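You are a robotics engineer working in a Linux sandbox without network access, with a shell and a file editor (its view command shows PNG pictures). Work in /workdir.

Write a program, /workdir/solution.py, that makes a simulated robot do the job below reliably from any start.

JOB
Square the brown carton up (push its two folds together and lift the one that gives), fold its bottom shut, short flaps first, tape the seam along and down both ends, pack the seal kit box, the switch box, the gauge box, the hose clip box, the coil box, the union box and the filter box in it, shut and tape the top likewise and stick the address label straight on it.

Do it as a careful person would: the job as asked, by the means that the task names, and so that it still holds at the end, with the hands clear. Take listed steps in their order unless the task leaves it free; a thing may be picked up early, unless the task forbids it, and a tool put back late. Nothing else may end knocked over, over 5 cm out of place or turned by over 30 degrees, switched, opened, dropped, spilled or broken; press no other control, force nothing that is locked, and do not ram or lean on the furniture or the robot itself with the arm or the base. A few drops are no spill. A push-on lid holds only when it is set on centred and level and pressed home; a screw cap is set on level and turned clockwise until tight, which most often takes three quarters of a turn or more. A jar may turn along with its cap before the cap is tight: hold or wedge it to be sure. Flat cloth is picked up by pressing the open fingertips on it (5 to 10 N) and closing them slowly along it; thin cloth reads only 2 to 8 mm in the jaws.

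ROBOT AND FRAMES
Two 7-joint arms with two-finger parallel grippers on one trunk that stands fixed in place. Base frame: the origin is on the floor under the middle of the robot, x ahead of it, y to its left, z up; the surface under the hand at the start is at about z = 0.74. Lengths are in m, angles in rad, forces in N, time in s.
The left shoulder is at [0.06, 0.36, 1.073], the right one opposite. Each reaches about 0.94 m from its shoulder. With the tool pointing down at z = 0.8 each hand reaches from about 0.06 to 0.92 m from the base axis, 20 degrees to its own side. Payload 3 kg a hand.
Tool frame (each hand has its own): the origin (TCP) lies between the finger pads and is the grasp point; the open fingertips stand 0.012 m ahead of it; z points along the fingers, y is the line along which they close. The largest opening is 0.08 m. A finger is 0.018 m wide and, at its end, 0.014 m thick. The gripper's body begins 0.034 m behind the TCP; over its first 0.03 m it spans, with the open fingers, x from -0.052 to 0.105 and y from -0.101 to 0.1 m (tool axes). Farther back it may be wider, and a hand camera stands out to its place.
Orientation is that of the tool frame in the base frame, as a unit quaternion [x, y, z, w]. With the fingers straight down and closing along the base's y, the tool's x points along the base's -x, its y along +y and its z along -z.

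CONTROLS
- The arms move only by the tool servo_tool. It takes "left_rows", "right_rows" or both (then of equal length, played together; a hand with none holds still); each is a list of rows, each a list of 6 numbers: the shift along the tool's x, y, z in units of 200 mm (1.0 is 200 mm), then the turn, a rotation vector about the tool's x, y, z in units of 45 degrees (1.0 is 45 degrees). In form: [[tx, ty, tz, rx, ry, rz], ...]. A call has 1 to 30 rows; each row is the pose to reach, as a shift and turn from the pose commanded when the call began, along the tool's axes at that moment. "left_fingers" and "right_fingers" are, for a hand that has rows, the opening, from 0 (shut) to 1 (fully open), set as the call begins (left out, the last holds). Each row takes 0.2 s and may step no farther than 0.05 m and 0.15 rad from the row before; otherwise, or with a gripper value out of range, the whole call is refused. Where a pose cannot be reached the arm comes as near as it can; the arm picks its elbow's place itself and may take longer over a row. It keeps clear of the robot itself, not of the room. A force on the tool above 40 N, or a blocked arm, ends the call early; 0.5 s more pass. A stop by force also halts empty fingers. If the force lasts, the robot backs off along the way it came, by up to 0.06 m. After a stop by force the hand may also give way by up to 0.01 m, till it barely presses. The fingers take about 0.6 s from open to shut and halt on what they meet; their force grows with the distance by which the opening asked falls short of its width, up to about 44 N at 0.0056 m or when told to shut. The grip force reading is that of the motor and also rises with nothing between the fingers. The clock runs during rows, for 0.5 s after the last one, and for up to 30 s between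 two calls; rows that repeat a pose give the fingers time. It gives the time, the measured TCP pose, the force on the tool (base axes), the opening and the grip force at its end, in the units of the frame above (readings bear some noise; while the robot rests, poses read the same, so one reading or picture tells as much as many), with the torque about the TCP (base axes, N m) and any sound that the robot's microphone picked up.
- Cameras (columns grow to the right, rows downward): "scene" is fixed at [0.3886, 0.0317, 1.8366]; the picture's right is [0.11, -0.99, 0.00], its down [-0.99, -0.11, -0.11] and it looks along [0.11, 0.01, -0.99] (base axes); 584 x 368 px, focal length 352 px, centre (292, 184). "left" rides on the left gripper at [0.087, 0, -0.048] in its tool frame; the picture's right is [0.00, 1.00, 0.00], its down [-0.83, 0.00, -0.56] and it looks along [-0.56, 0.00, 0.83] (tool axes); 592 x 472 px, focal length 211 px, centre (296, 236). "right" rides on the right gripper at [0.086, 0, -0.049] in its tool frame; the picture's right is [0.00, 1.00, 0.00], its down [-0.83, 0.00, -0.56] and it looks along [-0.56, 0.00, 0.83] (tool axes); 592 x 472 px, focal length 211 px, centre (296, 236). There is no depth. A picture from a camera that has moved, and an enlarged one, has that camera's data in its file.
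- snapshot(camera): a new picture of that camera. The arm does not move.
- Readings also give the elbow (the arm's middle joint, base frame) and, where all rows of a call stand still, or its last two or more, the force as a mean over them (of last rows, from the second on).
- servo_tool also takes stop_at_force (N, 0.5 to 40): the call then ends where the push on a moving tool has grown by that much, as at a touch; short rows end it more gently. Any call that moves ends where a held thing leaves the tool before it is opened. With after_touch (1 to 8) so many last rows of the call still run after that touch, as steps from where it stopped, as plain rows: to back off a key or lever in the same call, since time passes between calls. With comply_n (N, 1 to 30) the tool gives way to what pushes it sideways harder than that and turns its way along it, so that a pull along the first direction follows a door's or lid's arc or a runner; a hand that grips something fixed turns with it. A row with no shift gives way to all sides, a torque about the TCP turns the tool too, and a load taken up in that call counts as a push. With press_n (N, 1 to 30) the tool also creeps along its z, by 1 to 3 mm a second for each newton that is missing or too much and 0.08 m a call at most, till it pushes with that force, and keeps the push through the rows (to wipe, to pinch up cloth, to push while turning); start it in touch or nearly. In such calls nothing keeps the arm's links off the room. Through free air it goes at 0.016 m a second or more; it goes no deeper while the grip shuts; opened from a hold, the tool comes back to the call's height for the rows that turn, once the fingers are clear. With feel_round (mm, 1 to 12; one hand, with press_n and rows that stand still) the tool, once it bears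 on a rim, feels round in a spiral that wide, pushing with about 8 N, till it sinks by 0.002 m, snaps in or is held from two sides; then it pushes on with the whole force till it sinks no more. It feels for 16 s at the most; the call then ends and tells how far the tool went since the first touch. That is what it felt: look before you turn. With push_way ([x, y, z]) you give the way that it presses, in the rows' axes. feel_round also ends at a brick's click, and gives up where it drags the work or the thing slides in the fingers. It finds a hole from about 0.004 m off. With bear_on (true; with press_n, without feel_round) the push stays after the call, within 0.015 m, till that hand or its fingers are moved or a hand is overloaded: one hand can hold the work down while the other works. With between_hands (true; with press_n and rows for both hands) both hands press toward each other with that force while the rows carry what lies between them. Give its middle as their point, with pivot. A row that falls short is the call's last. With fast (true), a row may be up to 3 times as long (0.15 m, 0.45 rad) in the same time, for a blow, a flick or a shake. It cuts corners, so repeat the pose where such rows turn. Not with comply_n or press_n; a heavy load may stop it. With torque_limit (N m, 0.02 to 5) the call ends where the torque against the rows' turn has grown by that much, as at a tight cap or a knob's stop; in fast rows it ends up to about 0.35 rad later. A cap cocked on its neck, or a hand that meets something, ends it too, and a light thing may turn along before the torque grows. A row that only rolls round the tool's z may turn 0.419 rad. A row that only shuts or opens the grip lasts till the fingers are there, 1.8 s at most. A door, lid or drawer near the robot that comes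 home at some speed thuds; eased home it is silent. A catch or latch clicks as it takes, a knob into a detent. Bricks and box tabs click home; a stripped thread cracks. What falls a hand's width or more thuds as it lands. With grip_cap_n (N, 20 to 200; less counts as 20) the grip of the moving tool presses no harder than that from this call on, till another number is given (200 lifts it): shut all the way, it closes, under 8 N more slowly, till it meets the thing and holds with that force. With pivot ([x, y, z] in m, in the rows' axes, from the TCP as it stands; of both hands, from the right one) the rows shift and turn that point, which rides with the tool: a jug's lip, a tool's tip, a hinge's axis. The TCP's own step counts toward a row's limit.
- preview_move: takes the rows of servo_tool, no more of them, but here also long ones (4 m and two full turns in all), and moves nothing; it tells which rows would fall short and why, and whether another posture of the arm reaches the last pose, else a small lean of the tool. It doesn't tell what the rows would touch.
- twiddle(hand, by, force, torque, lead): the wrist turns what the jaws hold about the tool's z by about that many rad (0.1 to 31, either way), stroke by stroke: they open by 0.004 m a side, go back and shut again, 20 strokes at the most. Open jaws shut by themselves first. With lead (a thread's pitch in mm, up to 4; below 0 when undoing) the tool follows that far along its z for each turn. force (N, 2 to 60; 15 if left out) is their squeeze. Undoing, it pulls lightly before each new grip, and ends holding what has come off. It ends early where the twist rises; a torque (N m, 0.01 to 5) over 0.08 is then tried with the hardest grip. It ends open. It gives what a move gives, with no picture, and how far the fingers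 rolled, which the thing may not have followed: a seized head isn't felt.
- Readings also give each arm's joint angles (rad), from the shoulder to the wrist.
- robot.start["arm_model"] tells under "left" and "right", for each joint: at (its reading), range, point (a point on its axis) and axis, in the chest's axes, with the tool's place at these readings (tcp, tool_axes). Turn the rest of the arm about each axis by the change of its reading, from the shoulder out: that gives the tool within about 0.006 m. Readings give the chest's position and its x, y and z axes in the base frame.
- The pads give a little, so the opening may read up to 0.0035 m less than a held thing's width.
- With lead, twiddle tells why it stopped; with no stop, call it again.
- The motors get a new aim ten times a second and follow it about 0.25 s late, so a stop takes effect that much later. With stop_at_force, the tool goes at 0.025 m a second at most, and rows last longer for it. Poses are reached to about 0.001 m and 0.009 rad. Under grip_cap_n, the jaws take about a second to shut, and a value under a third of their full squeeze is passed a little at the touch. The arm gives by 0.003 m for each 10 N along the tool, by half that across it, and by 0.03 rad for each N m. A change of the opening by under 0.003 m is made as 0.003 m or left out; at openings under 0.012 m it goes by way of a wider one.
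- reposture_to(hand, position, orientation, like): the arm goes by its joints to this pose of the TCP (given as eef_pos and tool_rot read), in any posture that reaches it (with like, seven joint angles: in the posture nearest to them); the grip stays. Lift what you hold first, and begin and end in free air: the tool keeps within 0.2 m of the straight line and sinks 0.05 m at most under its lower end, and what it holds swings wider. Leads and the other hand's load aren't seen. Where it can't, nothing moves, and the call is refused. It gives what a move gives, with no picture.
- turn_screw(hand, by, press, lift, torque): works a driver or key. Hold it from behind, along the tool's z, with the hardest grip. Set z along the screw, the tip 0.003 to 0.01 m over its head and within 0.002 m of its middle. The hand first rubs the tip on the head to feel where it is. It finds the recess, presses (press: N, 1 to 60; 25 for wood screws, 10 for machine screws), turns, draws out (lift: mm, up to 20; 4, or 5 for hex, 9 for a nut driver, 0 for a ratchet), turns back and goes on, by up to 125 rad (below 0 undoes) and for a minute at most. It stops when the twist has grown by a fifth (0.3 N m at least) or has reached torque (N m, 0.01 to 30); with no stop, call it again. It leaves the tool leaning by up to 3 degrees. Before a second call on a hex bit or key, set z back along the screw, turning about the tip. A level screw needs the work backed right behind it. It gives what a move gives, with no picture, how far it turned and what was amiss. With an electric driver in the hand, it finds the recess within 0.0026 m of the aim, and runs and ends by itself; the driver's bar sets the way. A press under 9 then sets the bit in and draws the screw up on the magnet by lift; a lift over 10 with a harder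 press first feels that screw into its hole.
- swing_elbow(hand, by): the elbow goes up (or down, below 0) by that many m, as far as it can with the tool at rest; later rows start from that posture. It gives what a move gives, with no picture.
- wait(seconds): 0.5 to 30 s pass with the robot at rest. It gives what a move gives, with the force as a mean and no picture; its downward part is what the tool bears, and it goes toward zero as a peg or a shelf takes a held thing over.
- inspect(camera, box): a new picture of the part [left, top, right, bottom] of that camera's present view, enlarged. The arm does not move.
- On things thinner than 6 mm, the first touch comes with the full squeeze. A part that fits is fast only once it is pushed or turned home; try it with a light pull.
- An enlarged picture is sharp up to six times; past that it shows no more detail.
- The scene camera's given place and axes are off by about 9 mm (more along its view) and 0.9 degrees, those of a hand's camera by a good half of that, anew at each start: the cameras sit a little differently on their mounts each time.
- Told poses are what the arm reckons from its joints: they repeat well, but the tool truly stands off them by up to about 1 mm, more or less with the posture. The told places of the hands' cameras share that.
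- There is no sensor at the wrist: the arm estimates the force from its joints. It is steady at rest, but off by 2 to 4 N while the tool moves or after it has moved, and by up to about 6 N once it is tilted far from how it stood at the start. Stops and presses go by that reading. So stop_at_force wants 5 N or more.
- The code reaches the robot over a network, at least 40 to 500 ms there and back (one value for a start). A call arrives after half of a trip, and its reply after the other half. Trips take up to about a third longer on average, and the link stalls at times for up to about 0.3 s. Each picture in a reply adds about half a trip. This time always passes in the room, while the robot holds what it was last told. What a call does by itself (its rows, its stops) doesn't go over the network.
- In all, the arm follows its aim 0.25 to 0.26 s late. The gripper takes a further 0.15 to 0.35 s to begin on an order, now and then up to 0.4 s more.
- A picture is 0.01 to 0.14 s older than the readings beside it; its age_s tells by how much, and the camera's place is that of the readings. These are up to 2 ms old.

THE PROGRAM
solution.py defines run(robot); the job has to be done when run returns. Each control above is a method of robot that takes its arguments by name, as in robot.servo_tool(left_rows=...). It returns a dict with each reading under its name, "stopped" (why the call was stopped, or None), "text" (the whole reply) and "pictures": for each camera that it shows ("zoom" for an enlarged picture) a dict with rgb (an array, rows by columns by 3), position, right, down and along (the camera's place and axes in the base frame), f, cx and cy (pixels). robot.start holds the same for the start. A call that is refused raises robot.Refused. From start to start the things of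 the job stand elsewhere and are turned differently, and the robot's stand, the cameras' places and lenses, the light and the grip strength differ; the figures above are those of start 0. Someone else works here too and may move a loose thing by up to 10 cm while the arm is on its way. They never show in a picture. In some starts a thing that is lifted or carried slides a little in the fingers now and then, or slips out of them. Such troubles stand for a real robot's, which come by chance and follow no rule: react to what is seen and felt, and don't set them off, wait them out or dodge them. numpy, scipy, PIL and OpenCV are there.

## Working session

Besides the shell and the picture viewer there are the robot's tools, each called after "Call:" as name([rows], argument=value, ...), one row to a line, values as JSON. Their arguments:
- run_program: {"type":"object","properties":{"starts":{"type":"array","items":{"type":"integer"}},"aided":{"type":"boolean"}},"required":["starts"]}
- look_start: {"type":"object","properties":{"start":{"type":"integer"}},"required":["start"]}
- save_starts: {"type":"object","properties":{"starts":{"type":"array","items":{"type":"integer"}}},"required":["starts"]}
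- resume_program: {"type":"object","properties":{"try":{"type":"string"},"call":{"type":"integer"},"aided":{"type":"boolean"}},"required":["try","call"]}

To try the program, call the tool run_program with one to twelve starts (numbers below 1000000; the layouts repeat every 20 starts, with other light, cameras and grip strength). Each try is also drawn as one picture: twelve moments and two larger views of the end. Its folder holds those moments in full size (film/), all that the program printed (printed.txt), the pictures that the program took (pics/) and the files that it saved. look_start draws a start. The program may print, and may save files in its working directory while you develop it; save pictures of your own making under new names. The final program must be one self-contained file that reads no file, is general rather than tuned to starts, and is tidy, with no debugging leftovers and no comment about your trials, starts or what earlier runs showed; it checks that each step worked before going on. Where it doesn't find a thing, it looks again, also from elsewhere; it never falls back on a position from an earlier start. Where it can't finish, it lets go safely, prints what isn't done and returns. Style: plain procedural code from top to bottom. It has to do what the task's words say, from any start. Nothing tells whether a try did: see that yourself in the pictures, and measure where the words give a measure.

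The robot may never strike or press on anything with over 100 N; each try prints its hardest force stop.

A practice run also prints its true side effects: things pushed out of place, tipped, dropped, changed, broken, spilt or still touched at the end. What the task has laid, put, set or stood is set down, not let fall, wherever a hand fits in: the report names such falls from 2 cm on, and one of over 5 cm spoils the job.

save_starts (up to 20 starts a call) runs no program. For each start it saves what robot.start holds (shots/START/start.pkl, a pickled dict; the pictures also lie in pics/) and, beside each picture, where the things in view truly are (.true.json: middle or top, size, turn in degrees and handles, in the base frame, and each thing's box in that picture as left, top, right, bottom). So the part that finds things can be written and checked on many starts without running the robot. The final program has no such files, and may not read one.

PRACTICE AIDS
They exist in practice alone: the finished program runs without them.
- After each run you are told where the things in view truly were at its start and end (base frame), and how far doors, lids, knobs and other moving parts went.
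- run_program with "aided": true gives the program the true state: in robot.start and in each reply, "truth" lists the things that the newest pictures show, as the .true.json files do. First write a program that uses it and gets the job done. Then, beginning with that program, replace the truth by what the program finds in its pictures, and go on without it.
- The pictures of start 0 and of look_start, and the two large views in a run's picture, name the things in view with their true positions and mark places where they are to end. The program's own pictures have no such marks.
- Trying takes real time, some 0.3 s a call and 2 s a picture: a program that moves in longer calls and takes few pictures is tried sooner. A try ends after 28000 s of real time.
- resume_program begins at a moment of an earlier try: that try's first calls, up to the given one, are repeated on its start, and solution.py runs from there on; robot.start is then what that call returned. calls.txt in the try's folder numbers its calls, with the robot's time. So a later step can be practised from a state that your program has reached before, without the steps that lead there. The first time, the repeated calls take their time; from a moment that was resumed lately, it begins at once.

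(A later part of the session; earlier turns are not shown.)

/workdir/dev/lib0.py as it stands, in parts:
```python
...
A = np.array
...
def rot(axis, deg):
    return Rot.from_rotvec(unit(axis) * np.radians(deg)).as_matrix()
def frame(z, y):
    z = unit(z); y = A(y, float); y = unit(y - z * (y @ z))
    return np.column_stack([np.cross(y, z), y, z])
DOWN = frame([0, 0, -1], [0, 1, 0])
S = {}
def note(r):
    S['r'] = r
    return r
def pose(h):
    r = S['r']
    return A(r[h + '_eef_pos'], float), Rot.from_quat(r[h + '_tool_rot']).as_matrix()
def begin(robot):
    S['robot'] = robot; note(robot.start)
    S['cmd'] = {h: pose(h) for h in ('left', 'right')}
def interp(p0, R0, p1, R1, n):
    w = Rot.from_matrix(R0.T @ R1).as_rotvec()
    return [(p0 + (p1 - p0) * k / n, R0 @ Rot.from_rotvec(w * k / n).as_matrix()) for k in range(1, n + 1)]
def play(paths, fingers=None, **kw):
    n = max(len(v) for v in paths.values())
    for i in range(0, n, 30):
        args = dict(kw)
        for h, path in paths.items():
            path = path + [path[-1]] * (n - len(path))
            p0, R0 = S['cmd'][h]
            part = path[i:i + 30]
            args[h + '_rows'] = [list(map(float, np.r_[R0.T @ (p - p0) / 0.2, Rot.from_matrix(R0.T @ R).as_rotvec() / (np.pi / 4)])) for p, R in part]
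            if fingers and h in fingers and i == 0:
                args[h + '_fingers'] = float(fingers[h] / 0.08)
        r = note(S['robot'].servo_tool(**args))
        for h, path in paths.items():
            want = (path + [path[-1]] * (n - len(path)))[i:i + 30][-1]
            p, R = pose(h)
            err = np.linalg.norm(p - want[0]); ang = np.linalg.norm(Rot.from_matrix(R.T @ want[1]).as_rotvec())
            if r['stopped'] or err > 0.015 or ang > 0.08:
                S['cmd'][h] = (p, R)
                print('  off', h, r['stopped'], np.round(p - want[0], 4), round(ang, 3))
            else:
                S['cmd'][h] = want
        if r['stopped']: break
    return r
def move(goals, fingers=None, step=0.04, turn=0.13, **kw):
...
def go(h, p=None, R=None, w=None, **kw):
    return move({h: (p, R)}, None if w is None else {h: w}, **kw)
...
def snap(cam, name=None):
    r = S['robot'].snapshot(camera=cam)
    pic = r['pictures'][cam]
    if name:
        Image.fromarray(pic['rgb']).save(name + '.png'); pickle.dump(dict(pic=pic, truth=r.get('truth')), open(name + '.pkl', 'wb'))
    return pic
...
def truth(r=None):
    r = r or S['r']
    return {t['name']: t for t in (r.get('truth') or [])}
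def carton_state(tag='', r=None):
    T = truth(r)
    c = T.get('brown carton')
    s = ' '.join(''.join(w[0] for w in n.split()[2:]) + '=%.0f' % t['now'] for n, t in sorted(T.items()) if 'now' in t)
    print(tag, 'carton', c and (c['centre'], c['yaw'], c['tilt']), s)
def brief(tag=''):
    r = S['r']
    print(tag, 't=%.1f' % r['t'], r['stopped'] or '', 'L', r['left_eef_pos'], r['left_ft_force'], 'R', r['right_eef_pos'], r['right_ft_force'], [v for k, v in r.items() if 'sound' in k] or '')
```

View /workdir/tmp/a.png

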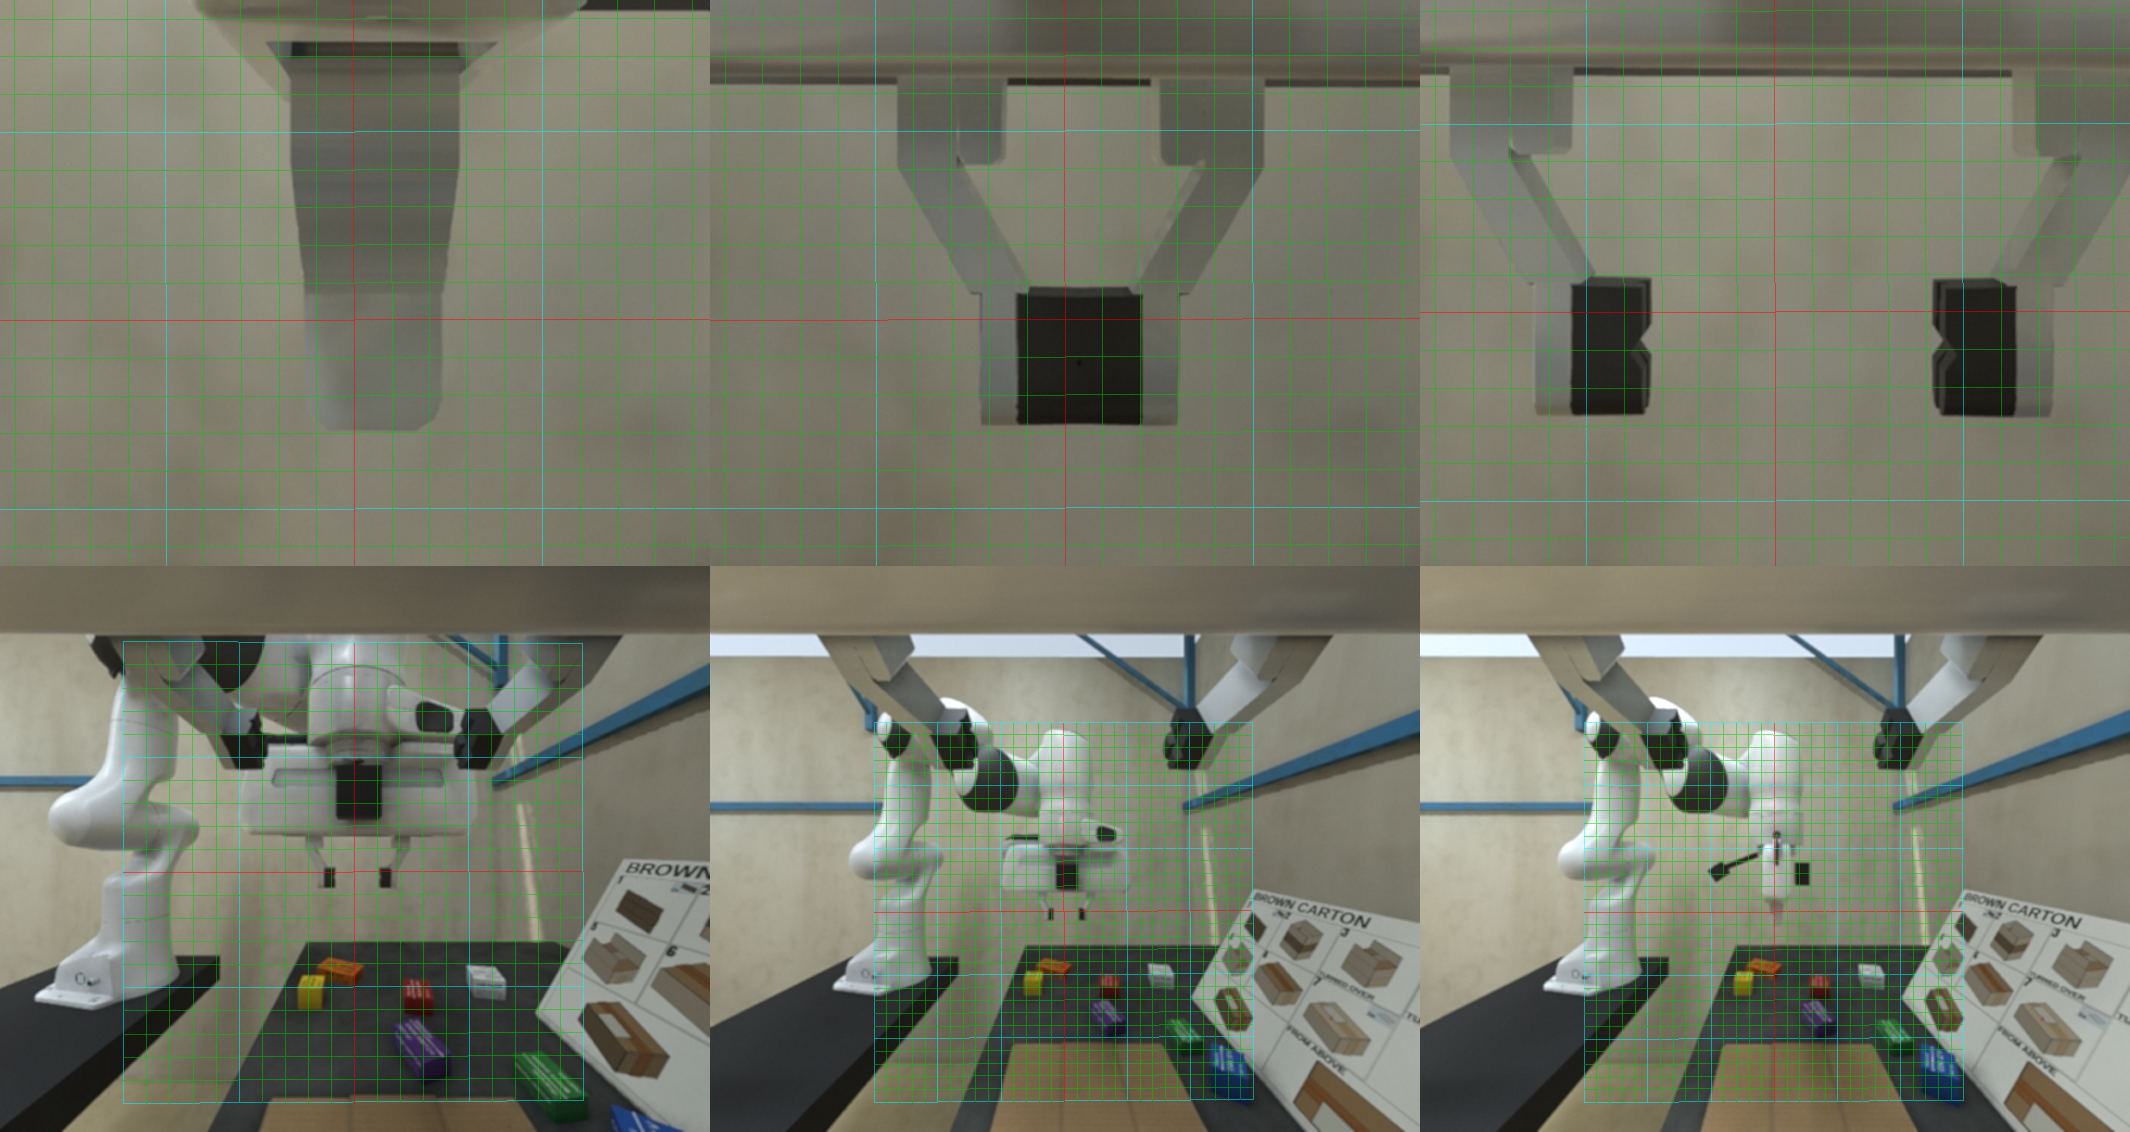

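```bash
cd /workdir; python3 - <<'EOF'
s=open('dev/lib0.py').read()
s=s.replace("'=%.0f' % t['now']","'=%.1f' % t['now']").replace("print('  off', h, r['stopped'], np.round","print('  off', h, (r['stopped'] or '')[:75], np.round").replace("r['stopped'] or '', 'L'","'STOP' if r['stopped'] else '', 'L'")
open('dev/lib0.py','w').write(s)
EOF
cat > dev/p3.py <<'EOF'
def attempt(leanL, zL, leanR, zR, F):
    c = truth()['brown carton']['centre']
    yl = c[1]+0.12; yr = c[1]-0.29; x=c[0]
    RL = rot([1,0,0], -leanL) @ DOWN; RR = rot([1,0,0], leanR) @ DOWN
    eL = RL @ A([0,-0.0125,0.012]); eR = RR @ A([0,0.0125,0.012])
    pL = A([x-0.01,yl+0.003,zL])-eL; pR = A([x-0.01,yr-0.003,zR])-eR
    move({'left':(pL+[0,0,0.05],RL),'right':(pR+[0,0,0.05],RR)},{'left':0,'right':0})
    move({'left':(pL,RL),'right':(pR,RR)},step=0.02)
    d = 0.003+F*0.00043
    move({'left':(pL-[0,d,0],RL),'right':(pR+[0,d,0],RR)},step=0.003)
    print('--',leanL,zL,leanR,zR); brief('push'); carton_state()
    for dz in (0.008,0.02):
        go('right', pR+[0,d+dz**2/0.34,dz], step=0.003)
        print('  F',S['r']['right_ft_force'], end=''); carton_state()
    go('right', pR+[0,d,0], step=0.005)
    move({'left':(pL,RL),'right':(pR,RR)},step=0.005)
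    move({'left':(pL+[0,0,0.05],RL),'right':(pR+[0,0,0.05],RR)})
def run(robot):
    begin(robot)
    attempt(0,0.7408,0,0.743,25)
    attempt(6,0.7430,10,0.7495,25)
    attempt(6,0.7430,0,0.743,25)
    attempt(0,0.7408,10,0.7495,25)
EOF
cat dev/lib0.py dev/p3.py > solution.py
```

```text
(no output)
```

Call:
run_program(starts=[6], aided=true)

```text
start 6: the program ran to its end; ended at 45 s after 32 calls; force stops 1, the hardest at 40 N; side effects: none; picture: runs/008_start6/film.png
truly, at the start (base frame, m): brown carton middle [0.56, -0.015, 0.742], turned -90.0 degrees; seal kit box middle [0.486, 0.382, 0.752], turned 154.0 degrees; brown carton inside top [0.515, -0.015, 0.828], turned -90.0 degrees; switch box middle [0.606, 0.164, 0.754], turned -69.0 degrees; gauge box middle [0.777, 0.327, 0.758], turned 170.0 degrees; hose clip box middle [0.631, 0.281, 0.755], turned 81.0 degrees; coil box middle [0.767, 0.029, 0.76], turned 60.0 degrees; union box middle [0.738, 0.112, 0.753], turned 97.0 degrees; filter box middle [0.439, 0.289, 0.759], turned 90.0 degrees; address label middle [0.79, -0.3, 0.815], turned -90.0 degrees; brown carton back top flap middle [0.654, -0.185, 0.752], turned to 0.0 degrees (shut 90.0, open 0.0); brown carton back wall middle [0.56, -0.185, 0.752], turned to 178.0 degrees (shut 90.0, open 0.0); brown carton back bottom flap middle [0.466, -0.185, 0.752], turned to 0.0 degrees (shut 90.0, open 0.0); label feeder middle [0.816, -0.3, 0.777], turned -90.0 degrees; blue tape gun middle [0.579, -0.453, 0.769], turned 5.0 degrees; brown carton front top flap middle [0.654, -0.015, 0.742], turned to 0.0 degrees (shut 90.0, open 0.0)
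truly, at the end (base frame, m): brown carton middle [0.559, -0.038, 0.742], turned -89.0 degrees; seal kit box middle [0.486, 0.382, 0.752], turned 154.0 degrees; brown carton inside top [0.514, -0.038, 0.828], turned -89.0 degrees; switch box middle [0.606, 0.164, 0.754], turned -69.0 degrees; gauge box middle [0.777, 0.327, 0.758], turned 170.0 degrees; hose clip box middle [0.631, 0.281, 0.755], turned 81.0 degrees; coil box middle [0.767, 0.029, 0.76], turned 60.0 degrees; union box middle [0.738, 0.112, 0.753], turned 97.0 degrees; filter box middle [0.439, 0.289, 0.759], turned 90.0 degrees; address label middle [0.79, -0.3, 0.815], turned -90.0 degrees; brown carton left wall middle [0.559, -0.003, 0.749], turned to 2.0 degrees (shut 90.0, open 0.0); brown carton right wall middle [0.561, -0.243, 0.745], turned to 2.0 degrees (shut 90.0, open 0.0); blue tape gun middle [0.587, -0.462, 0.769], turned 5.0 degrees; brown carton left bottom flap middle [0.469, -0.004, 0.749], turned to 0.0 degrees (shut 90.0, open 0.0); brown carton right bottom flap middle [0.471, -0.244, 0.745], turned to 0.0 degrees (shut 90.0, open 0.0); brown carton back wall middle [0.561, -0.208, 0.752], turned to 178.0 degrees (shut 90.0, open 0.0)
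truly, parts that move: brown carton back top flap turns from 90 (shut) to 0 (open) degrees: 0 at the start, 0 to 0 on the way, 0 at the end; brown carton back wall turns from 90 (shut) to 0 (open) degrees: 178 at the start, 170.9 to 178 on the way, 178 at the end; brown carton back bottom flap turns from 90 (shut) to 0 (open) degrees: 0 at the start, 0 to 0 on the way, 0 at the end; brown carton front top flap turns from 90 (shut) to 0 (open) degrees: 0 at the start, 0 to 0 on the way, 0 at the end; brown carton left wall turns from 90 (shut) to 0 (open) degrees: 2 at the start, 2 to 9.1 on the way, 2 at the end; brown carton left bottom flap turns from 90 (shut) to 0 (open) degrees: 0 at the start, 0 to 0 on the way, 0 at the end; brown carton left top flap turns from 90 (shut) to 0 (open) degrees: 0 at the start, 0 to 0 on the way, 0 at the end; brown carton front bottom flap turns from 90 (shut) to 0 (open) degrees: 0 at the start, 0 to 0 on the way, 0 at the end
  off left stopped in row 3 (left hand): the force on the tool passed its limit at 40  [0.0003 0.0014 0.0003] 0.005
  off right stopped in row 3 (left hand): the force on the tool passed its limit at 40  [-0.0005  0.0004 -0.0003] 0.005
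-- 0 0.7408 0 0.743
push t=5.7  L [0.5501, 0.1184, 0.7528] [-3.6, 25.6, 4.0] R [0.5499, -0.3165, 0.7549] [-0.1, -22.9, 1.1] 
 carton ([0.56, -0.014, 0.742], -90.0, 0) bbf=0.0 bw=178.0 lbf=0.0 ltf=0.0 lw=2.0
  F [-1.7, -22.6, 2.5] carton ([0.56, -0.014, 0.742], -90.0, 0) bbf=0.0 bw=175.2 lbf=0.0 ltf=0.0 lw=4.8
  F [-1.2, -21.2, 1.8] carton ([0.561, -0.014, 0.742], -90.0, 0) bbf=0.0 bw=171.0 lbf=0.0 ltf=0.0 lw=9.0
-- 6 0.743 10 0.7495
push t=16.6  L [0.5502, 0.1101, 0.7551] [-0.2, 6.8, 3.9] R [0.5513, -0.3113, 0.7624] [-1.8, -5.9, 7.4] 
 carton ([0.561, -0.024, 0.744], -90.0, 1) bbf=0.0 bw=178.0 lbf=0.0 ltf=0.0 lw=2.0
  F [-0.2, -1.2, -1.4] carton ([0.561, -0.027, 0.743], -90.0, 1) bbf=0.0 btf=0.0 bw=178.0 lbf=0.0 ltf=0.0 lw=2.0
  F [-2.5, -0.2, -0.8] carton ([0.561, -0.027, 0.742], -90.0, 0) bbf=0.0 btf=0.0 bw=178.0 lbf=0.0 ltf=0.0 lw=2.0
-- 6 0.743 0 0.743
push t=27.2  L [0.5502, 0.0934, 0.7544] [-1.8, 23.8, 5.3] R [0.5492, -0.3392, 0.7551] [-1.6, -22.2, 2.4] 
 carton ([0.56, -0.036, 0.742], -90.0, 0) bbf=0.0 bw=178.0 lbf=0.0 ltf=0.0 lw=2.0
  F [-0.3, -19.2, 1.1] carton ([0.56, -0.036, 0.742], -90.0, 0) bbf=0.0 bw=175.2 lbf=0.0 ltf=0.0 lw=4.8
  F [0.2, -20.4, 3.8] carton ([0.56, -0.036, 0.742], -90.0, 0) bbf=0.0 bw=171.1 lbf=0.0 ltf=0.0 lw=9.0
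-- 0 0.7408 10 0.7495
push t=38.2  L [0.55, 0.0942, 0.7528] [0.9, 20.9, 1.4] R [0.5499, -0.3395, 0.7599] [-0.5, -20.4, 0.6] 
 carton ([0.56, -0.038, 0.742], -89.0, 0) bbf=0.0 bw=177.7 lbf=0.0 ltf=0.0 lw=2.3
  F [-1.5, -17.9, 0.4] carton ([0.56, -0.038, 0.742], -89.0, 0) bbf=0.0 bw=175.1 lbf=0.0 ltf=0.0 lw=4.9
  F [0.1, -19.5, 0.4] carton ([0.56, -0.038, 0.742], -89.0, 0) bbf=0.0 bw=170.9 lbf=0.0 ltf=0.0 lw=9.1
```

```bash
cd /workdir
cat > dev/p3.py <<'EOF'
def st(tag):
    r=S['r']; print(tag,'L',r['left_ft_force'],'R',r['right_ft_force'],end=' '); carton_state()
def run(robot):
    begin(robot)
    c = truth()['brown carton']['centre']
    yl = c[1]+0.12; yr = c[1]-0.29; x=c[0]
    RX = frame([0,0,-1],[1,0,0])
    pL = A([x,yl+0.003+0.0125,0.7528]); pR = A([x,yr-0.003-0.009,0.754])
    move({'left':(pL+[0,0,0.05],DOWN),'right':(pR+[0,0,0.05],RX)},{'left':0,'right':0})
    move({'left':(pL+[0,0,0.008],DOWN),'right':(pR+[0,0,0.008],RX)},step=0.02)
    move({'left':(pL,DOWN),'right':(pR,RX)},step=0.002)
    d = 0.003+22*0.00043
    move({'left':(pL-[0,d,0],DOWN),'right':(pR+[0,d,0],RX)},step=0.003)
    def arc(a, pre):
        return pR+[0,0.003+pre*0.00043+0.17*(np.cos(np.radians(2))-np.cos(np.radians(a))), 0.17*(np.sin(np.radians(a))-np.sin(np.radians(2)))]
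    play({'right':[(arc(a,22),RX) for a in np.linspace(2,10,5)]}); st('10')
    play({'right':[(arc(a,22-(a-10)),RX) for a in np.linspace(10,20,5)]}); st('20')
    go('left', pL-[0,0.003+0.0035+0.004,0], RX, turn=0.1); st('turned')
    for a0,a1 in [(20,30),(30,45),(45,60)]:
        play({'right':[(arc(a,4),RX) for a in np.linspace(a0,a1,5)]+[(arc(a1,4),RX)]*2}); st(a1)
    snap('scene','s60'); 
    play({'right':[(arc(a,-10),RX) for a in np.linspace(60,30,12)]}); st('back30')
    play({'right':[(arc(a,-10),RX) for a in np.linspace(30,10,8)]}); st('back10')
    note(robot.wait(seconds=10)); st('wait')
    snap('scene','s61'); st('')
EOF
cat dev/lib0.py dev/p3.py > solution.py
```

```text
(no output)
```

Call:
run_program(starts=[15], aided=true)

```text
start 15: the program ran to its end; ended at 36 s after 15 calls; force stops 0; side effects: none; picture: runs/009_start15/film.png
truly, at the start (base frame, m): brown carton middle [0.56, -0.115, 0.742], turned -90.0 degrees; seal kit box middle [0.443, 0.269, 0.752], turned -68.0 degrees; brown carton inside top [0.515, -0.115, 0.828], turned -90.0 degrees; switch box middle [0.666, 0.285, 0.754], turned -169.0 degrees; gauge box middle [0.53, 0.206, 0.758], turned 104.0 degrees; hose clip box middle [0.724, 0.108, 0.755], turned -52.0 degrees; coil box middle [0.743, 0.205, 0.76], turned 144.0 degrees; union box middle [0.534, 0.112, 0.753], turned -128.0 degrees; filter box middle [0.737, 0.017, 0.759], turned 18.0 degrees; address label middle [0.79, -0.4, 0.815], turned -90.0 degrees; brown carton back wall middle [0.56, -0.285, 0.752], turned to 178.0 degrees (shut 90.0, open 0.0); brown carton back bottom flap middle [0.466, -0.285, 0.752], turned to 0.0 degrees (shut 90.0, open 0.0); brown carton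 back top flap middle [0.654, -0.285, 0.752], turned to 0.0 degrees (shut 90.0, open 0.0); brown carton front bottom flap middle [0.466, -0.115, 0.742], turned to 0.0 degrees (shut 90.0, open 0.0); brown carton left wall middle [0.56, -0.08, 0.749], turned to 2.0 degrees (shut 90.0, open 0.0); brown carton left bottom flap middle [0.47, -0.08, 0.749], turned to 0.0 degrees (shut 90.0, open 0.0)
truly, at the end (base frame, m): brown carton middle [0.552, -0.12, 0.742], turned -88.0 degrees; seal kit box middle [0.443, 0.269, 0.752], turned -68.0 degrees; switch box middle [0.666, 0.285, 0.754], turned -169.0 degrees; gauge box middle [0.53, 0.206, 0.758], turned 104.0 degrees; hose clip box middle [0.724, 0.108, 0.755], turned -52.0 degrees; coil box middle [0.743, 0.205, 0.76], turned 144.0 degrees; union box middle [0.534, 0.112, 0.753], turned -128.0 degrees; filter box middle [0.737, 0.017, 0.759], turned 18.0 degrees; address label middle [0.79, -0.4, 0.815], turned -90.0 degrees; brown carton left wall middle [0.551, -0.081, 0.769], turned to 15.9 degrees (shut 90.0, open 0.0); brown carton left top flap middle [0.641, -0.078, 0.769], turned to 0.0 degrees (shut 90.0, open 0.0); brown carton right bottom flap middle [0.467, -0.324, 0.765], turned to -0.0 degrees (shut 90.0, open 0.0); brown carton back wall middle [0.556, -0.283, 0.792], turned to 164.1 degrees (shut 90.0, open 0.0); brown carton left bottom flap middle [0.461, -0.083, 0.769], turned to 0.0 degrees (shut 90.0, open 0.0); blue tape gun middle [0.579, -0.553, 0.769], turned 5.0 degrees; brown carton front top flap middle [0.646, -0.117, 0.742], turned to 0.1 degrees (shut 90.0, open 0.0)
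truly, parts that move: brown carton back wall turns from 90 (shut) to 0 (open) degrees: 178 at the start, 116.2 to 178 on the way, 164.1 at the end; brown carton back bottom flap turns from 90 (shut) to 0 (open) degrees: 0 at the start, 0 to 0 on the way, 0 at the end; brown carton back top flap turns from 90 (shut) to 0 (open) degrees: 0 at the start, 0 to 0 on the way, 0 at the end; brown carton front bottom flap turns from 90 (shut) to 0 (open) degrees: 0 at the start, 0 to 0 on the way, 0 at the end; brown carton left wall turns from 90 (shut) to 0 (open) degrees: 2 at the start, 2 to 63.8 on the way, 15.9 at the end; brown carton left bottom flap turns from 90 (shut) to 0 (open) degrees: 0 at the start, 0 to 0 on the way, 0 at the end; brown carton left top flap turns from 90 (shut) to 0 (open) degrees: 0 at the start, 0 to 0 on the way, 0 at the end; brown carton front top flap turns from 90 (shut) to 0 (open) degrees: 0 at the start, 0 to 0.1 on the way, 0.1 at the end
10 L [-3.3, 24.2, 4.2] R [-1.4, -20.9, 0.4]  carton ([0.56, -0.115, 0.742], -90.0, 0) bbf=0.0 bw=169.0 lbf=0.0 ltf=0.0 lw=11.0
20 L [-0.2, 21.3, 2.3] R [-2.0, -12.9, 2.1]  carton ([0.561, -0.117, 0.742], -90.0, 0) btf=0.0 bw=158.8 lbf=0.0 ltf=0.0 lw=21.2
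turned L [-1.0, 11.1, 2.3] R [-2.3, -8.6, 2.1]  carton ([0.548, -0.116, 0.742], -88.0, 0) bw=157.6 ftf=0.0 lbf=0.0 ltf=0.0 lw=22.4
30 L [-0.4, 7.5, 1.4] R [0.2, -4.2, -1.4]  carton ([0.55, -0.118, 0.742], -88.0, 0) btf=0.0 bw=147.6 ftf=0.0 lbf=0.0 ltf=0.0 lw=32.4
45 L [-0.1, 7.5, 1.4] R [-0.3, -3.2, -1.6]  carton ([0.551, -0.118, 0.742], -88.0, 0) btf=0.0 bw=132.1 ftf=0.0 lbf=0.0 ltf=0.0 lw=48.0
60 L [-0.4, 19.4, 11.9] R [-0.1, -12.4, 0.8]  carton ([0.553, -0.126, 0.742], -88.0, 0) bbf=0.0 btf=0.0 bw=116.3 lbf=0.0 ltf=0.0 lw=63.8
back30 L [-0.1, 2.4, 0.5] R [0.0, 1.3, 1.4]  carton ([0.552, -0.12, 0.742], -88.0, 0) bw=148.6 ftf=0.1 lbf=0.0 ltf=0.0 lw=31.4 rbf=-0.0
back10 L [0.1, 2.0, 0.1] R [-1.7, 1.0, 0.5]  carton ([0.552, -0.12, 0.742], -88.0, 0) bw=164.1 lbf=0.0 ltf=0.0 lw=15.9 rbf=-0.0
wait L [0.0, 2.1, 0.0] R [-1.7, 1.0, 0.2]  carton ([0.552, -0.12, 0.742], -88.0, 0) bw=164.1 lbf=0.0 ltf=0.0 lw=15.9 rbf=-0.0
 L [0.0, 2.1, 0.0] R [-1.7, 1.0, 0.2]  carton ([0.552, -0.12, 0.742], -88.0, 0) bw=164.1 lbf=0.0 ltf=0.0 lw=15.9 rbf=-0.0
```

```bash
cd /workdir; cat > dev/p3.py <<'EOF'
def st(tag):
    r=S['r']; T=truth(); c=T.get('brown carton')
    print(tag,'L',r['left_ft_force'],'R',r['right_ft_force'],c and (c['centre'],c['yaw'],c['tilt']),[T[n]['now'] for n in ('brown carton left wall','brown carton right wall') if n in T],[round(180-T[n]['now'],1) for n in ('brown carton back wall',) if n in T])
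def run(robot):
    begin(robot)
    c = truth()['brown carton']['centre']
    yl = c[1]+0.12; yr = c[1]-0.29; x=c[0]
    RX = frame([0,0,-1],[1,0,0])
    pL = A([x,yl+0.003+0.0125,0.7528]); pR = A([x,yr-0.003-0.009,0.754])
    move({'left':(pL+[0,0,0.05],DOWN),'right':(pR+[0,0,0.05],RX)},{'left':0,'right':0})
    move({'left':(pL+[0,0,0.008],DOWN),'right':(pR+[0,0,0.008],RX)},step=0.02)
    move({'left':(pL,DOWN),'right':(pR,RX)},step=0.002)
    d = 0.003+22*0.00043
    move({'left':(pL-[0,d,0],DOWN),'right':(pR+[0,d,0],RX)},step=0.003)
    def arc(a, pre):
        return pR+[0,0.003+pre*0.00043+0.17*(np.cos(np.radians(2))-np.cos(np.radians(a))), 0.17*(np.sin(np.radians(a))-np.sin(np.radians(2)))]
    play({'right':[(arc(a,22),RX) for a in np.linspace(2,10,5)]}); st('10')
    play({'right':[(arc(a,22-1.6*(a-10)),RX) for a in np.linspace(10,20,5)]}); st('20')
    RL = rot([1,0,0],-15) @ RX
    pl = A([x,yl+0.009,0.7535])
    go('left', pl+[0,0,0.001], RX, turn=0.1); go('left', pl+[0,0.002,0], RL); st('turned')
    box = pl + RL @ A([-0.052,0,-0.038])
    def shift(a):
        return min(0, box[1]+(box[2]-0.7435)/np.tan(np.radians(a))-0.0035-yl)
    for a0,a1 in [(20,40),(40,60),(60,75),(75,88)]:
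        play({'right':[(arc(a,3)+[0,shift(a),0],RX) for a in np.linspace(a0,a1,5)]+[(arc(a1,3)+[0,shift(a1),0],RX)]*2}); st(a1)
    p = S['cmd']['right'][0]
    go('right', p-[0,0,0.027], step=0.005); st('slide')
    go('right', p-[0,0,0.05], step=0.002, stop_at_force=8); st('palm'); print(pose('right')[0])
    p = pose('right')[0]-[0,0,0.004]
    go('right', p); go('right', p); st('press')
    snap('scene','s60'); 
    go('left', S['cmd']['left'][0]+[0,0.06,0.03]);go('left', S['cmd']['left'][0]+[0,0.15,0.2]); st('left away')
    def arc2(a):
        return p+[0,0.17*(np.cos(np.radians(88))-np.cos(np.radians(a))), 0.17*(np.sin(np.radians(a))-1)]
    for a0,a1 in [(88,100),(100,110),(110,120),(120,130),(130,140),(140,130),(130,110),(110,90)]:
        play({'right':[(arc2(a),RX) for a in np.linspace(a0,a1,5)]+[(arc2(a1),RX)]*2}); st(a1)
    go('right', arc2(90)+[0,-0.03,0.03],step=0.004); st('free')
    go('right', arc2(90)+[0,-0.1,0.08],step=0.01); st('free')
    note(robot.wait(seconds=10)); st('wait')
    snap('scene','s61'); st('')
EOF
cat dev/lib0.py dev/p3.py > solution.py
```

```text
(no output)
```

Call:
run_program(starts=[15], aided=true)

```text
start 15: the program ran to its end; ended at 63 s after 31 calls; force stops 1, the hardest at 45 N; side effects: none; picture: runs/010_start15/film.png
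truly, at the start (base frame, m): brown carton middle [0.56, -0.115, 0.742], turned -90.0 degrees; seal kit box middle [0.443, 0.269, 0.752], turned -68.0 degrees; brown carton inside top [0.515, -0.115, 0.828], turned -90.0 degrees; switch box middle [0.666, 0.285, 0.754], turned -169.0 degrees; gauge box middle [0.53, 0.206, 0.758], turned 104.0 degrees; hose clip box middle [0.724, 0.108, 0.755], turned -52.0 degrees; coil box middle [0.743, 0.205, 0.76], turned 144.0 degrees; union box middle [0.534, 0.112, 0.753], turned -128.0 degrees; filter box middle [0.737, 0.017, 0.759], turned 18.0 degrees; address label middle [0.79, -0.4, 0.815], turned -90.0 degrees; brown carton back wall middle [0.56, -0.285, 0.752], turned to 178.0 degrees (shut 90.0, open 0.0); brown carton back bottom flap middle [0.466, -0.285, 0.752], turned to 0.0 degrees (shut 90.0, open 0.0); brown carton back top flap middle [0.654, -0.285, 0.752], turned to 0.0 degrees (shut 90.0, open 0.0); brown carton front bottom flap middle [0.466, -0.115, 0.742], turned to 0.0 degrees (shut 90.0, open 0.0); brown carton left wall middle [0.56, -0.08, 0.749], turned to 2.0 degrees (shut 90.0, open 0.0); brown carton left bottom flap middle [0.47, -0.08, 0.749], turned to 0.0 degrees (shut 90.0, open 0.0)
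truly, at the end (base frame, m): brown carton middle [0.531, 0.109, 0.742], turned -84.0 degrees; seal kit box middle [0.443, 0.271, 0.752], turned -68.0 degrees; brown carton inside top [0.486, 0.104, 0.828], turned -84.0 degrees; switch box middle [0.666, 0.285, 0.754], turned -169.0 degrees; gauge box middle [0.528, 0.299, 0.758], turned 96.0 degrees; hose clip box middle [0.724, 0.108, 0.755], turned -52.0 degrees; coil box middle [0.743, 0.205, 0.76], turned 144.0 degrees; union box middle [0.53, 0.251, 0.753], turned -174.0 degrees; filter box middle [0.737, 0.017, 0.759], turned 18.0 degrees; address label middle [0.79, -0.4, 0.815], turned -90.0 degrees; brown carton left wall middle [0.525, 0.157, 0.79], turned to 31.8 degrees (shut 90.0, open 0.0); brown carton left top flap middle [0.615, 0.167, 0.79], turned to 0.0 degrees (shut 90.0, open 0.0); brown carton left bottom flap middle [0.436, 0.148, 0.79], turned to 0.0 degrees (shut 90.0, open 0.0); brown carton front top flap middle [0.624, 0.119, 0.742], turned to 0.2 degrees (shut 90.0, open 0.0); blue tape gun middle [0.579, -0.553, 0.769], turned 5.0 degrees; brown carton front bottom flap middle [0.437, 0.099, 0.742], turned to 0.3 degrees (shut 90.0, open 0.0)
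truly, parts that move: brown carton back wall turns from 90 (shut) to 0 (open) degrees: 178 at the start, 91.9 to 178 on the way, 148.2 at the end; brown carton back bottom flap turns from 90 (shut) to 0 (open) degrees: 0 at the start, 0 to 0 on the way, 0 at the end; brown carton back top flap turns from 90 (shut) to 0 (open) degrees: 0 at the start, 0 to 0 on the way, 0 at the end; brown carton front bottom flap turns from 90 (shut) to 0 (open) degrees: 0 at the start, 0 to 0.3 on the way, 0.3 at the end; brown carton left wall turns from 90 (shut) to 0 (open) degrees: 2 at the start, 2 to 88.1 on the way, 31.8 at the end; brown carton left bottom flap turns from 90 (shut) to 0 (open) degrees: 0 at the start, 0 to 0 on the way, 0 at the end; brown carton left top flap turns from 90 (shut) to 0 (open) degrees: 0 at the start, 0 to 0 on the way, 0 at the end; brown carton front top flap turns from 90 (shut) to 0 (open) degrees: 0 at the start, 0 to 0.2 on the way, 0.2 at the end
10 L [-3.3, 24.2, 4.2] R [-1.4, -20.9, 0.4] ([0.56, -0.115, 0.742], -90.0, 0) [11.0] [11.0]
20 L [1.1, 18.2, 1.0] R [-2.0, -10.5, 1.6] ([0.561, -0.118, 0.742], -90.0, 0) [21.0] [21.0]
turned L [2.2, 7.6, 1.2] R [-1.2, -4.4, -0.1] ([0.546, -0.115, 0.743], -87.0, 1) [21.5] [21.5]
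40 L [1.4, 7.8, 1.9] R [-0.1, -4.7, 0.0] ([0.547, -0.116, 0.744], -87.0, 1) [41.5] [41.5]
60 L [1.1, 7.1, 2.0] R [-1.3, -4.0, 0.4] ([0.548, -0.117, 0.744], -86.0, 1) [62.2] [62.2]
75 L [0.2, 8.5, 2.5] R [-2.6, -4.7, -0.4] ([0.548, -0.12, 0.746], -87.0, 2) [69.2] [69.2]
88 L [1.9, 7.2, 1.7] R [-1.2, -4.9, 0.2] ([0.55, -0.14, 0.744], -87.0, 1) [85.5] [85.5]
  off right  [ 0.0005 -0.0001  0.0161] 0.015
slide L [2.4, 6.3, -0.3] R [-7.9, -4.8, 33.7] ([0.55, -0.142, 0.742], -86.0, 0) [87.6] [87.6]
  off right stopped in row 3 (right hand): the force on the tool passed its limit at 45 [0.0019 0.     0.0393] 0.008
palm L [0.8, 4.0, 0.0] R [-0.7, -0.9, 5.2] ([0.549, -0.143, 0.742], -88.0, 0) [87.7] [87.7]
[ 0.5619 -0.2815  0.9073]
press L [1.1, 1.8, -0.9] R [-3.1, -0.7, 11.7] ([0.551, -0.143, 0.742], -87.0, 0) [88.1] [88.1]
left away L [1.1, 1.9, -0.8] R [-2.4, -1.5, 9.7] ([0.551, -0.143, 0.742], -87.0, 0) [88.1] [88.1]
100 L [0.8, 2.1, -1.3] R [-1.2, -1.6, 0.7] ([0.549, -0.037, 0.742], -88.0, 0) [62.7] [62.7]
110 L [0.8, 2.1, -1.4] R [0.8, -2.3, 0.6] ([0.545, -0.006, 0.742], -86.0, 0) [61.9] [61.9]
120 L [0.8, 2.0, -1.3] R [-0.4, 0.0, 0.3] ([0.533, 0.028, 0.742], -83.0, 0) [59.2] [59.2]
130 L [0.6, 2.3, -1.4] R [-0.6, -1.6, 2.1] ([0.532, 0.065, 0.742], -84.0, 0) [54.4] [54.4]
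140 L [0.7, 2.2, -1.3] R [-1.7, -0.1, 1.4] ([0.531, 0.109, 0.742], -84.0, 0) [43.8] [43.8]
130 L [0.8, 2.9, -1.2] R [-1.9, 2.0, -0.4] ([0.531, 0.109, 0.742], -84.0, 0) [31.8] [31.8]
110 L [0.5, 3.0, -1.4] R [-0.8, 1.6, -0.3] ([0.531, 0.109, 0.742], -84.0, 0) [31.8, 31.8] [31.8]
90 L [0.5, 3.2, -1.6] R [-0.6, 1.6, -1.4] ([0.531, 0.109, 0.742], -84.0, 0) [31.8, 31.8] []
free L [0.5, 3.1, -1.7] R [-1.7, 1.6, -2.2] ([0.531, 0.109, 0.742], -84.0, 0) [31.8, 31.8] []
free L [0.6, 3.3, -1.5] R [-0.2, 1.4, -1.1] ([0.531, 0.109, 0.742], -84.0, 0) [31.8] []
wait L [0.6, 3.1, -1.4] R [-0.3, 1.3, -1.1] ([0.531, 0.109, 0.742], -84.0, 0) [31.8] []
 L [0.6, 3.1, -1.4] R [-0.3, 1.3, -1.1] ([0.531, 0.109, 0.742], -84.0, 0) [31.8] []
```

```bash
cd /workdir
cat > dev/p3.py <<'EOF'
def st(tag):
    r=S['r']; T=truth(); c=T.get('brown carton')
    w=[T[n]['now'] for n in ('brown carton left wall','brown carton right wall') if n in T]+[round(180-T[n]['now'],1) for n in ('brown carton back wall',) if n in T]
    print(tag,'L',r['left_ft_force'],'R',r['right_ft_force'],c and (c['centre'],c['yaw'],c['tilt']),w[:1])
sin=lambda a:np.sin(np.radians(a)); cos=lambda a:np.cos(np.radians(a))
def run(robot):
    begin(robot)
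    c = truth()['brown carton']['centre']
    yl = c[1]+0.12; yr = c[1]-0.29; x=c[0]
    RX = frame([0,0,-1],[1,0,0])
    def right(a, pre, down=0, lam=12, y2=yr):
        R = rot([1,0,0],lam)@DOWN
        tip = A([x, y2+pre*0.00043-0.0035*sin(a), 0.7435+0.17*(sin(a)-sin(2))-down])
        return tip-R@A([0,-0.04,0.012]), R
    def left(a, pre):
        y4 = yr+0.17*cos(a)+0.24
        p = A([x,y4+0.009-pre*0.00043,0.7528+0.001*min(1,max(0,(a-10)/10))])
        if a>48:
            s=0.066
            q=lambda a:A([0,-s*cos(a)+0.0035*sin(a),s*sin(a)+0.0035*cos(a)])
            p=p+q(a)-q(48)
        return p,RX
    up=lambda P,h:(P[0]+[0,0,h],P[1])
    move({'left':up(left(2,-8),0.05),'right':up(right(2,-8),0.05)},{'left':0,'right':0.08})
    move({'left':up(left(2,-8),0.008),'right':up(right(2,-8),0.008)},step=0.02)
    move({'left':left(2,-8),'right':right(2,-8)},step=0.002)
    move({'left':left(2,22),'right':right(2,22)},step=0.003); st('sq')
    pre=lambda a:np.interp(a,[2,10,20,40],[22,22,8,3])
    for a0,a1 in [(2,10),(10,20),(20,45),(45,65),(65,86)]:
        aa=np.linspace(a0,a1,6)[1:]
        play({'left':[left(a,pre(a)) for a in aa],'right':[right(a,pre(a)) for a in aa]}); st(a1)
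    R=rot([1,0,0],12)@DOWN
    top=lambda a:0.7435+0.17*sin(a)+0.0035
    def near(a,lam,down):
        R=rot([1,0,0],lam)@DOWN
        return A([x, yr+0.076+0.17*(cos(86)-cos(a)), top(a)-down])-R@A([0,0.04,0.012]),R
    move({'right':near(86,12,0.008)},step=0.003); st('press')
    snap('scene','s60'); 
    go('left', S['cmd']['left'][0]+[0,0.06,0.03]);go('left', S['cmd']['left'][0]+[0,0.15,0.2]); st('left away')
    lam=lambda a:np.interp(a,[95,150],[12,0]); dn=lambda a:np.interp(a,[100,140],[0.008,0.003])
    for a0,a1 in [(86,100),(100,115),(115,140),(140,165)]:
        play({'right':[near(a,lam(a),dn(a)) for a in np.linspace(a0,a1,6)[1:]]+[near(a1,lam(a1),dn(a1))]*2}); st(a1)
    snap('scene','s62')
    for a0,a1 in [(165,140),(140,115),(115,90)]:
        play({'right':[near(a,0,0) for a in np.linspace(a0,a1,6)[1:]]+[near(a1,0,0)]*2}); st(a1)
    go('right', S['cmd']['right'][0]+[0,-0.03,0.03],step=0.004); st('free')
    go('right', S['cmd']['right'][0]+[0,-0.1,0.1]); st('free')
    note(robot.wait(seconds=10)); st('wait')
    snap('scene','s61'); st('')
EOF
cat dev/lib0.py dev/p3.py > solution.py
```

```text
(no output)
```

Call:
run_program(starts=[15], aided=true)

```text
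start 15: the program crashed; ended at 13 s after 9 calls; force stops 1, the hardest at 51 N; side effects: none; picture: runs/011_start15/film.png
truly, at the start (base frame, m): brown carton middle [0.56, -0.115, 0.742], turned -90.0 degrees; seal kit box middle [0.443, 0.269, 0.752], turned -68.0 degrees; brown carton inside top [0.515, -0.115, 0.828], turned -90.0 degrees; switch box middle [0.666, 0.285, 0.754], turned -169.0 degrees; gauge box middle [0.53, 0.206, 0.758], turned 104.0 degrees; hose clip box middle [0.724, 0.108, 0.755], turned -52.0 degrees; coil box middle [0.743, 0.205, 0.76], turned 144.0 degrees; union box middle [0.534, 0.112, 0.753], turned -128.0 degrees; filter box middle [0.737, 0.017, 0.759], turned 18.0 degrees; address label middle [0.79, -0.4, 0.815], turned -90.0 degrees; brown carton back wall middle [0.56, -0.285, 0.752], turned to 178.0 degrees (shut 90.0, open 0.0); brown carton back bottom flap middle [0.466, -0.285, 0.752], turned to 0.0 degrees (shut 90.0, open 0.0); brown carton back top flap middle [0.654, -0.285, 0.752], turned to 0.0 degrees (shut 90.0, open 0.0); brown carton front bottom flap middle [0.466, -0.115, 0.742], turned to 0.0 degrees (shut 90.0, open 0.0); brown carton left wall middle [0.56, -0.08, 0.749], turned to 2.0 degrees (shut 90.0, open 0.0); brown carton left bottom flap middle [0.47, -0.08, 0.749], turned to 0.0 degrees (shut 90.0, open 0.0)
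truly, at the end (base frame, m): brown carton middle [0.561, -0.156, 0.742], turned -90.0 degrees; seal kit box middle [0.443, 0.269, 0.752], turned -68.0 degrees; brown carton inside top [0.516, -0.156, 0.829], turned -90.0 degrees; switch box middle [0.666, 0.285, 0.754], turned -169.0 degrees; gauge box middle [0.53, 0.206, 0.758], turned 104.0 degrees; hose clip box middle [0.724, 0.108, 0.755], turned -52.0 degrees; coil box middle [0.743, 0.205, 0.76], turned 144.0 degrees; union box middle [0.534, 0.112, 0.753], turned -128.0 degrees; filter box middle [0.737, 0.017, 0.759], turned 18.0 degrees; address label middle [0.79, -0.4, 0.815], turned -90.0 degrees; brown carton left wall middle [0.56, -0.121, 0.749], turned to 2.0 degrees (shut 90.0, open 0.0); brown carton left top flap middle [0.65, -0.12, 0.748], turned to 0.3 degrees (shut 90.0, open 0.0); brown carton left bottom flap middle [0.47, -0.121, 0.748], turned to 0.3 degrees (shut 90.0, open 0.0); brown carton back wall middle [0.562, -0.326, 0.752], turned to 178.0 degrees (shut 90.0, open 0.0); brown carton front top flap middle [0.654, -0.155, 0.742], turned to 0.1 degrees (shut 90.0, open 0.0); brown carton front bottom flap middle [0.467, -0.156, 0.742], turned to -0.0 degrees (shut 90.0, open 0.0)
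truly, parts that move: brown carton back wall turns from 90 (shut) to 0 (open) degrees: 178 at the start, 177.9 to 178 on the way, 178 at the end; brown carton back bottom flap turns from 90 (shut) to 0 (open) degrees: 0 at the start, 0 to 0 on the way, 0 at the end; brown carton back top flap turns from 90 (shut) to 0 (open) degrees: 0 at the start, 0 to 0 on the way, 0 at the end; brown carton front bottom flap turns from 90 (shut) to 0 (open) degrees: 0 at the start, 0 to 0 on the way, -0 at the end; brown carton left wall turns from 90 (shut) to 0 (open) degrees: 2 at the start, 2 to 2.1 on the way, 2 at the end; brown carton left bottom flap turns from 90 (shut) to 0 (open) degrees: 0 at the start, 0 to 0.3 on the way, 0.3 at the end; brown carton left top flap turns from 90 (shut) to 0 (open) degrees: 0 at the start, 0 to 0.3 on the way, 0.3 at the end; brown carton front top flap turns from 90 (shut) to 0 (open) degrees: 0.1 at the start, 0.1 to 0.1 on the way, 0.1 at the end
sq L [0.3, 23.2, 2.5] R [-1.2, -18.3, 0.3] ([0.561, -0.115, 0.742], -90.0, 0) [2.0]
10 L [0.7, 24.5, 2.7] R [-0.9, -19.0, -1.1] ([0.561, -0.117, 0.749], -90.0, 3) [2.0]
20 L [0.9, 16.5, -0.4] R [-1.7, -8.7, -0.4] ([0.561, -0.122, 0.757], -90.0, 7) [2.1]
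  off left  [ 0.0044  0.0156 -0.0007] 0.023
45 L [0.7, 37.0, 3.9] R [0.5, -29.7, 6.4] ([0.562, -0.146, 0.777], -90.0, 17) [2.1]
  off left stopped in row 2 (left hand): the force on the tool passed its limit at 51  [ 0.0039  0.0428 -0.0108] 0.018
  off right stopped in row 2 (left hand): the force on the tool passed its limit at 51  [ 0.0003 -0.0166 -0.0276] 0.042
65 L [-0.2, 0.1, -1.1] R [-1.2, 0.7, 0.5] ([0.561, -0.156, 0.742], -90.0, 0) [2.0]
Traceback (most recent call last):
  File "solution.py", line 136, in run
    play({'left':[left(a,pre(a)) for a in aa],'right':[right(a,pre(a)) for a in aa]}); st(a1)
    ~~~~^^^^^^^^^^^^^^^^^^^^^^^^^^^^^^^^^^^^^^^^^^^^^^^^^^^^^^^^^^^^^^^^^^^^^^^^^^^^^
  File "solution.py", line 38, in play
    r = note(S['robot'].servo_tool(**args))
             ~~~~~~~~~~~~~~~~~~~~~^^^^^^^^
Refused: row 1 steps farther than a row can; nothing moved
```

```bash
cd /workdir; cat > dev/p3.py <<'EOF'
RX = frame([0,0,-1],[1,0,0])
def wall():
    T=truth()
    return ([T[n]['now'] for n in ('brown carton left wall','brown carton right wall') if n in T]+[round(180-T[n]['now'],1) for n in ('brown carton back wall',) if n in T])[0]
def geom(kind, side):
    s = -1 if side=='L' else 1
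    if kind[0]=='y': R=rot([1,0,0],s*kind[1])@DOWN; return R, R@A([0,s*0.0125,0.012]),0
    if kind[0]=='x': R=rot([1,0,0],s*kind[1])@RX; return R, R@A([s*0.009,0,0.012]),0
    if kind[0]=='h': R=rot([1,0,0],kind[1])@DOWN; return R, R@A([0,-0.04,0.012]),0.08
def attempt(kl, zL, kr, zR, Fs):
    c = truth()['brown carton']['centre']
    yl = c[1]+0.12; yr = c[1]-0.29; x=c[0]
    RL,eL,_=geom(kl,'L'); RR,eR,w=geom(kr,'R')
    pL = A([x,yl+0.004,zL])-eL; pR = A([x,yr-0.004,zR])-eR
    move({'left':(pL+[0,0,0.04],RL),'right':(pR+[0,0,0.04],RR)},{'left':0,'right':w})
    move({'left':(pL+[0,0,0.008],RL),'right':(pR+[0,0,0.008],RR)},step=0.02)
    move({'left':(pL,RL),'right':(pR,RR)},step=0.002)
    out=f'{kl} {zL} {kr} {zR}: '
    for F in Fs:
        d = 0.004+F*0.00043
        move({'left':(pL-[0,d,0],RL),'right':(pR+[0,d,0],RR)},step=0.004)
        f=S['r']['right_ft_force'][1]
        go('right', pR+[0,d+0.001,0.015], step=0.003)
        out+=f' F={-f:.0f}->{wall()}'
        go('right', pR+[0,d,0], step=0.005)
        move({'left':(pL,RL),'right':(pR,RR)},step=0.005)
    print(out)
    move({'left':(pL+[0,0,0.04],RL),'right':(pR+[0,0,0.04],RR)})
def run(robot):
    begin(robot)
    attempt(('y',0),0.7405,('y',0),0.743,[6,11,16,22])
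    attempt(('y',0),0.742,('y',0),0.743,[11,22,30])
    attempt(('y',3),0.7418,('y',0),0.743,[11,16,22])
    attempt(('y',-2),0.7408,('y',0),0.743,[11,22,30])
    attempt(('y',0),0.7405,('y',3),0.743,[11,22,30])
    attempt(('y',0),0.7405,('y',-3),0.743,[11,22,30])
    attempt(('y',0),0.7405,('y',0),0.7475,[6,11,22])
    attempt(('y',0),0.7405,('h',11),0.7435,[22,30])
    attempt(('y',0),0.7405,('h',8),0.748,[11,22])
    attempt(('x',0),0.7405,('y',0),0.743,[11,22,30])
    attempt(('x',0),0.7405,('y',0),0.7475,[11,22,30])
EOF
cat dev/lib0.py dev/p3.py > solution.py
```

```text
(no output)
```

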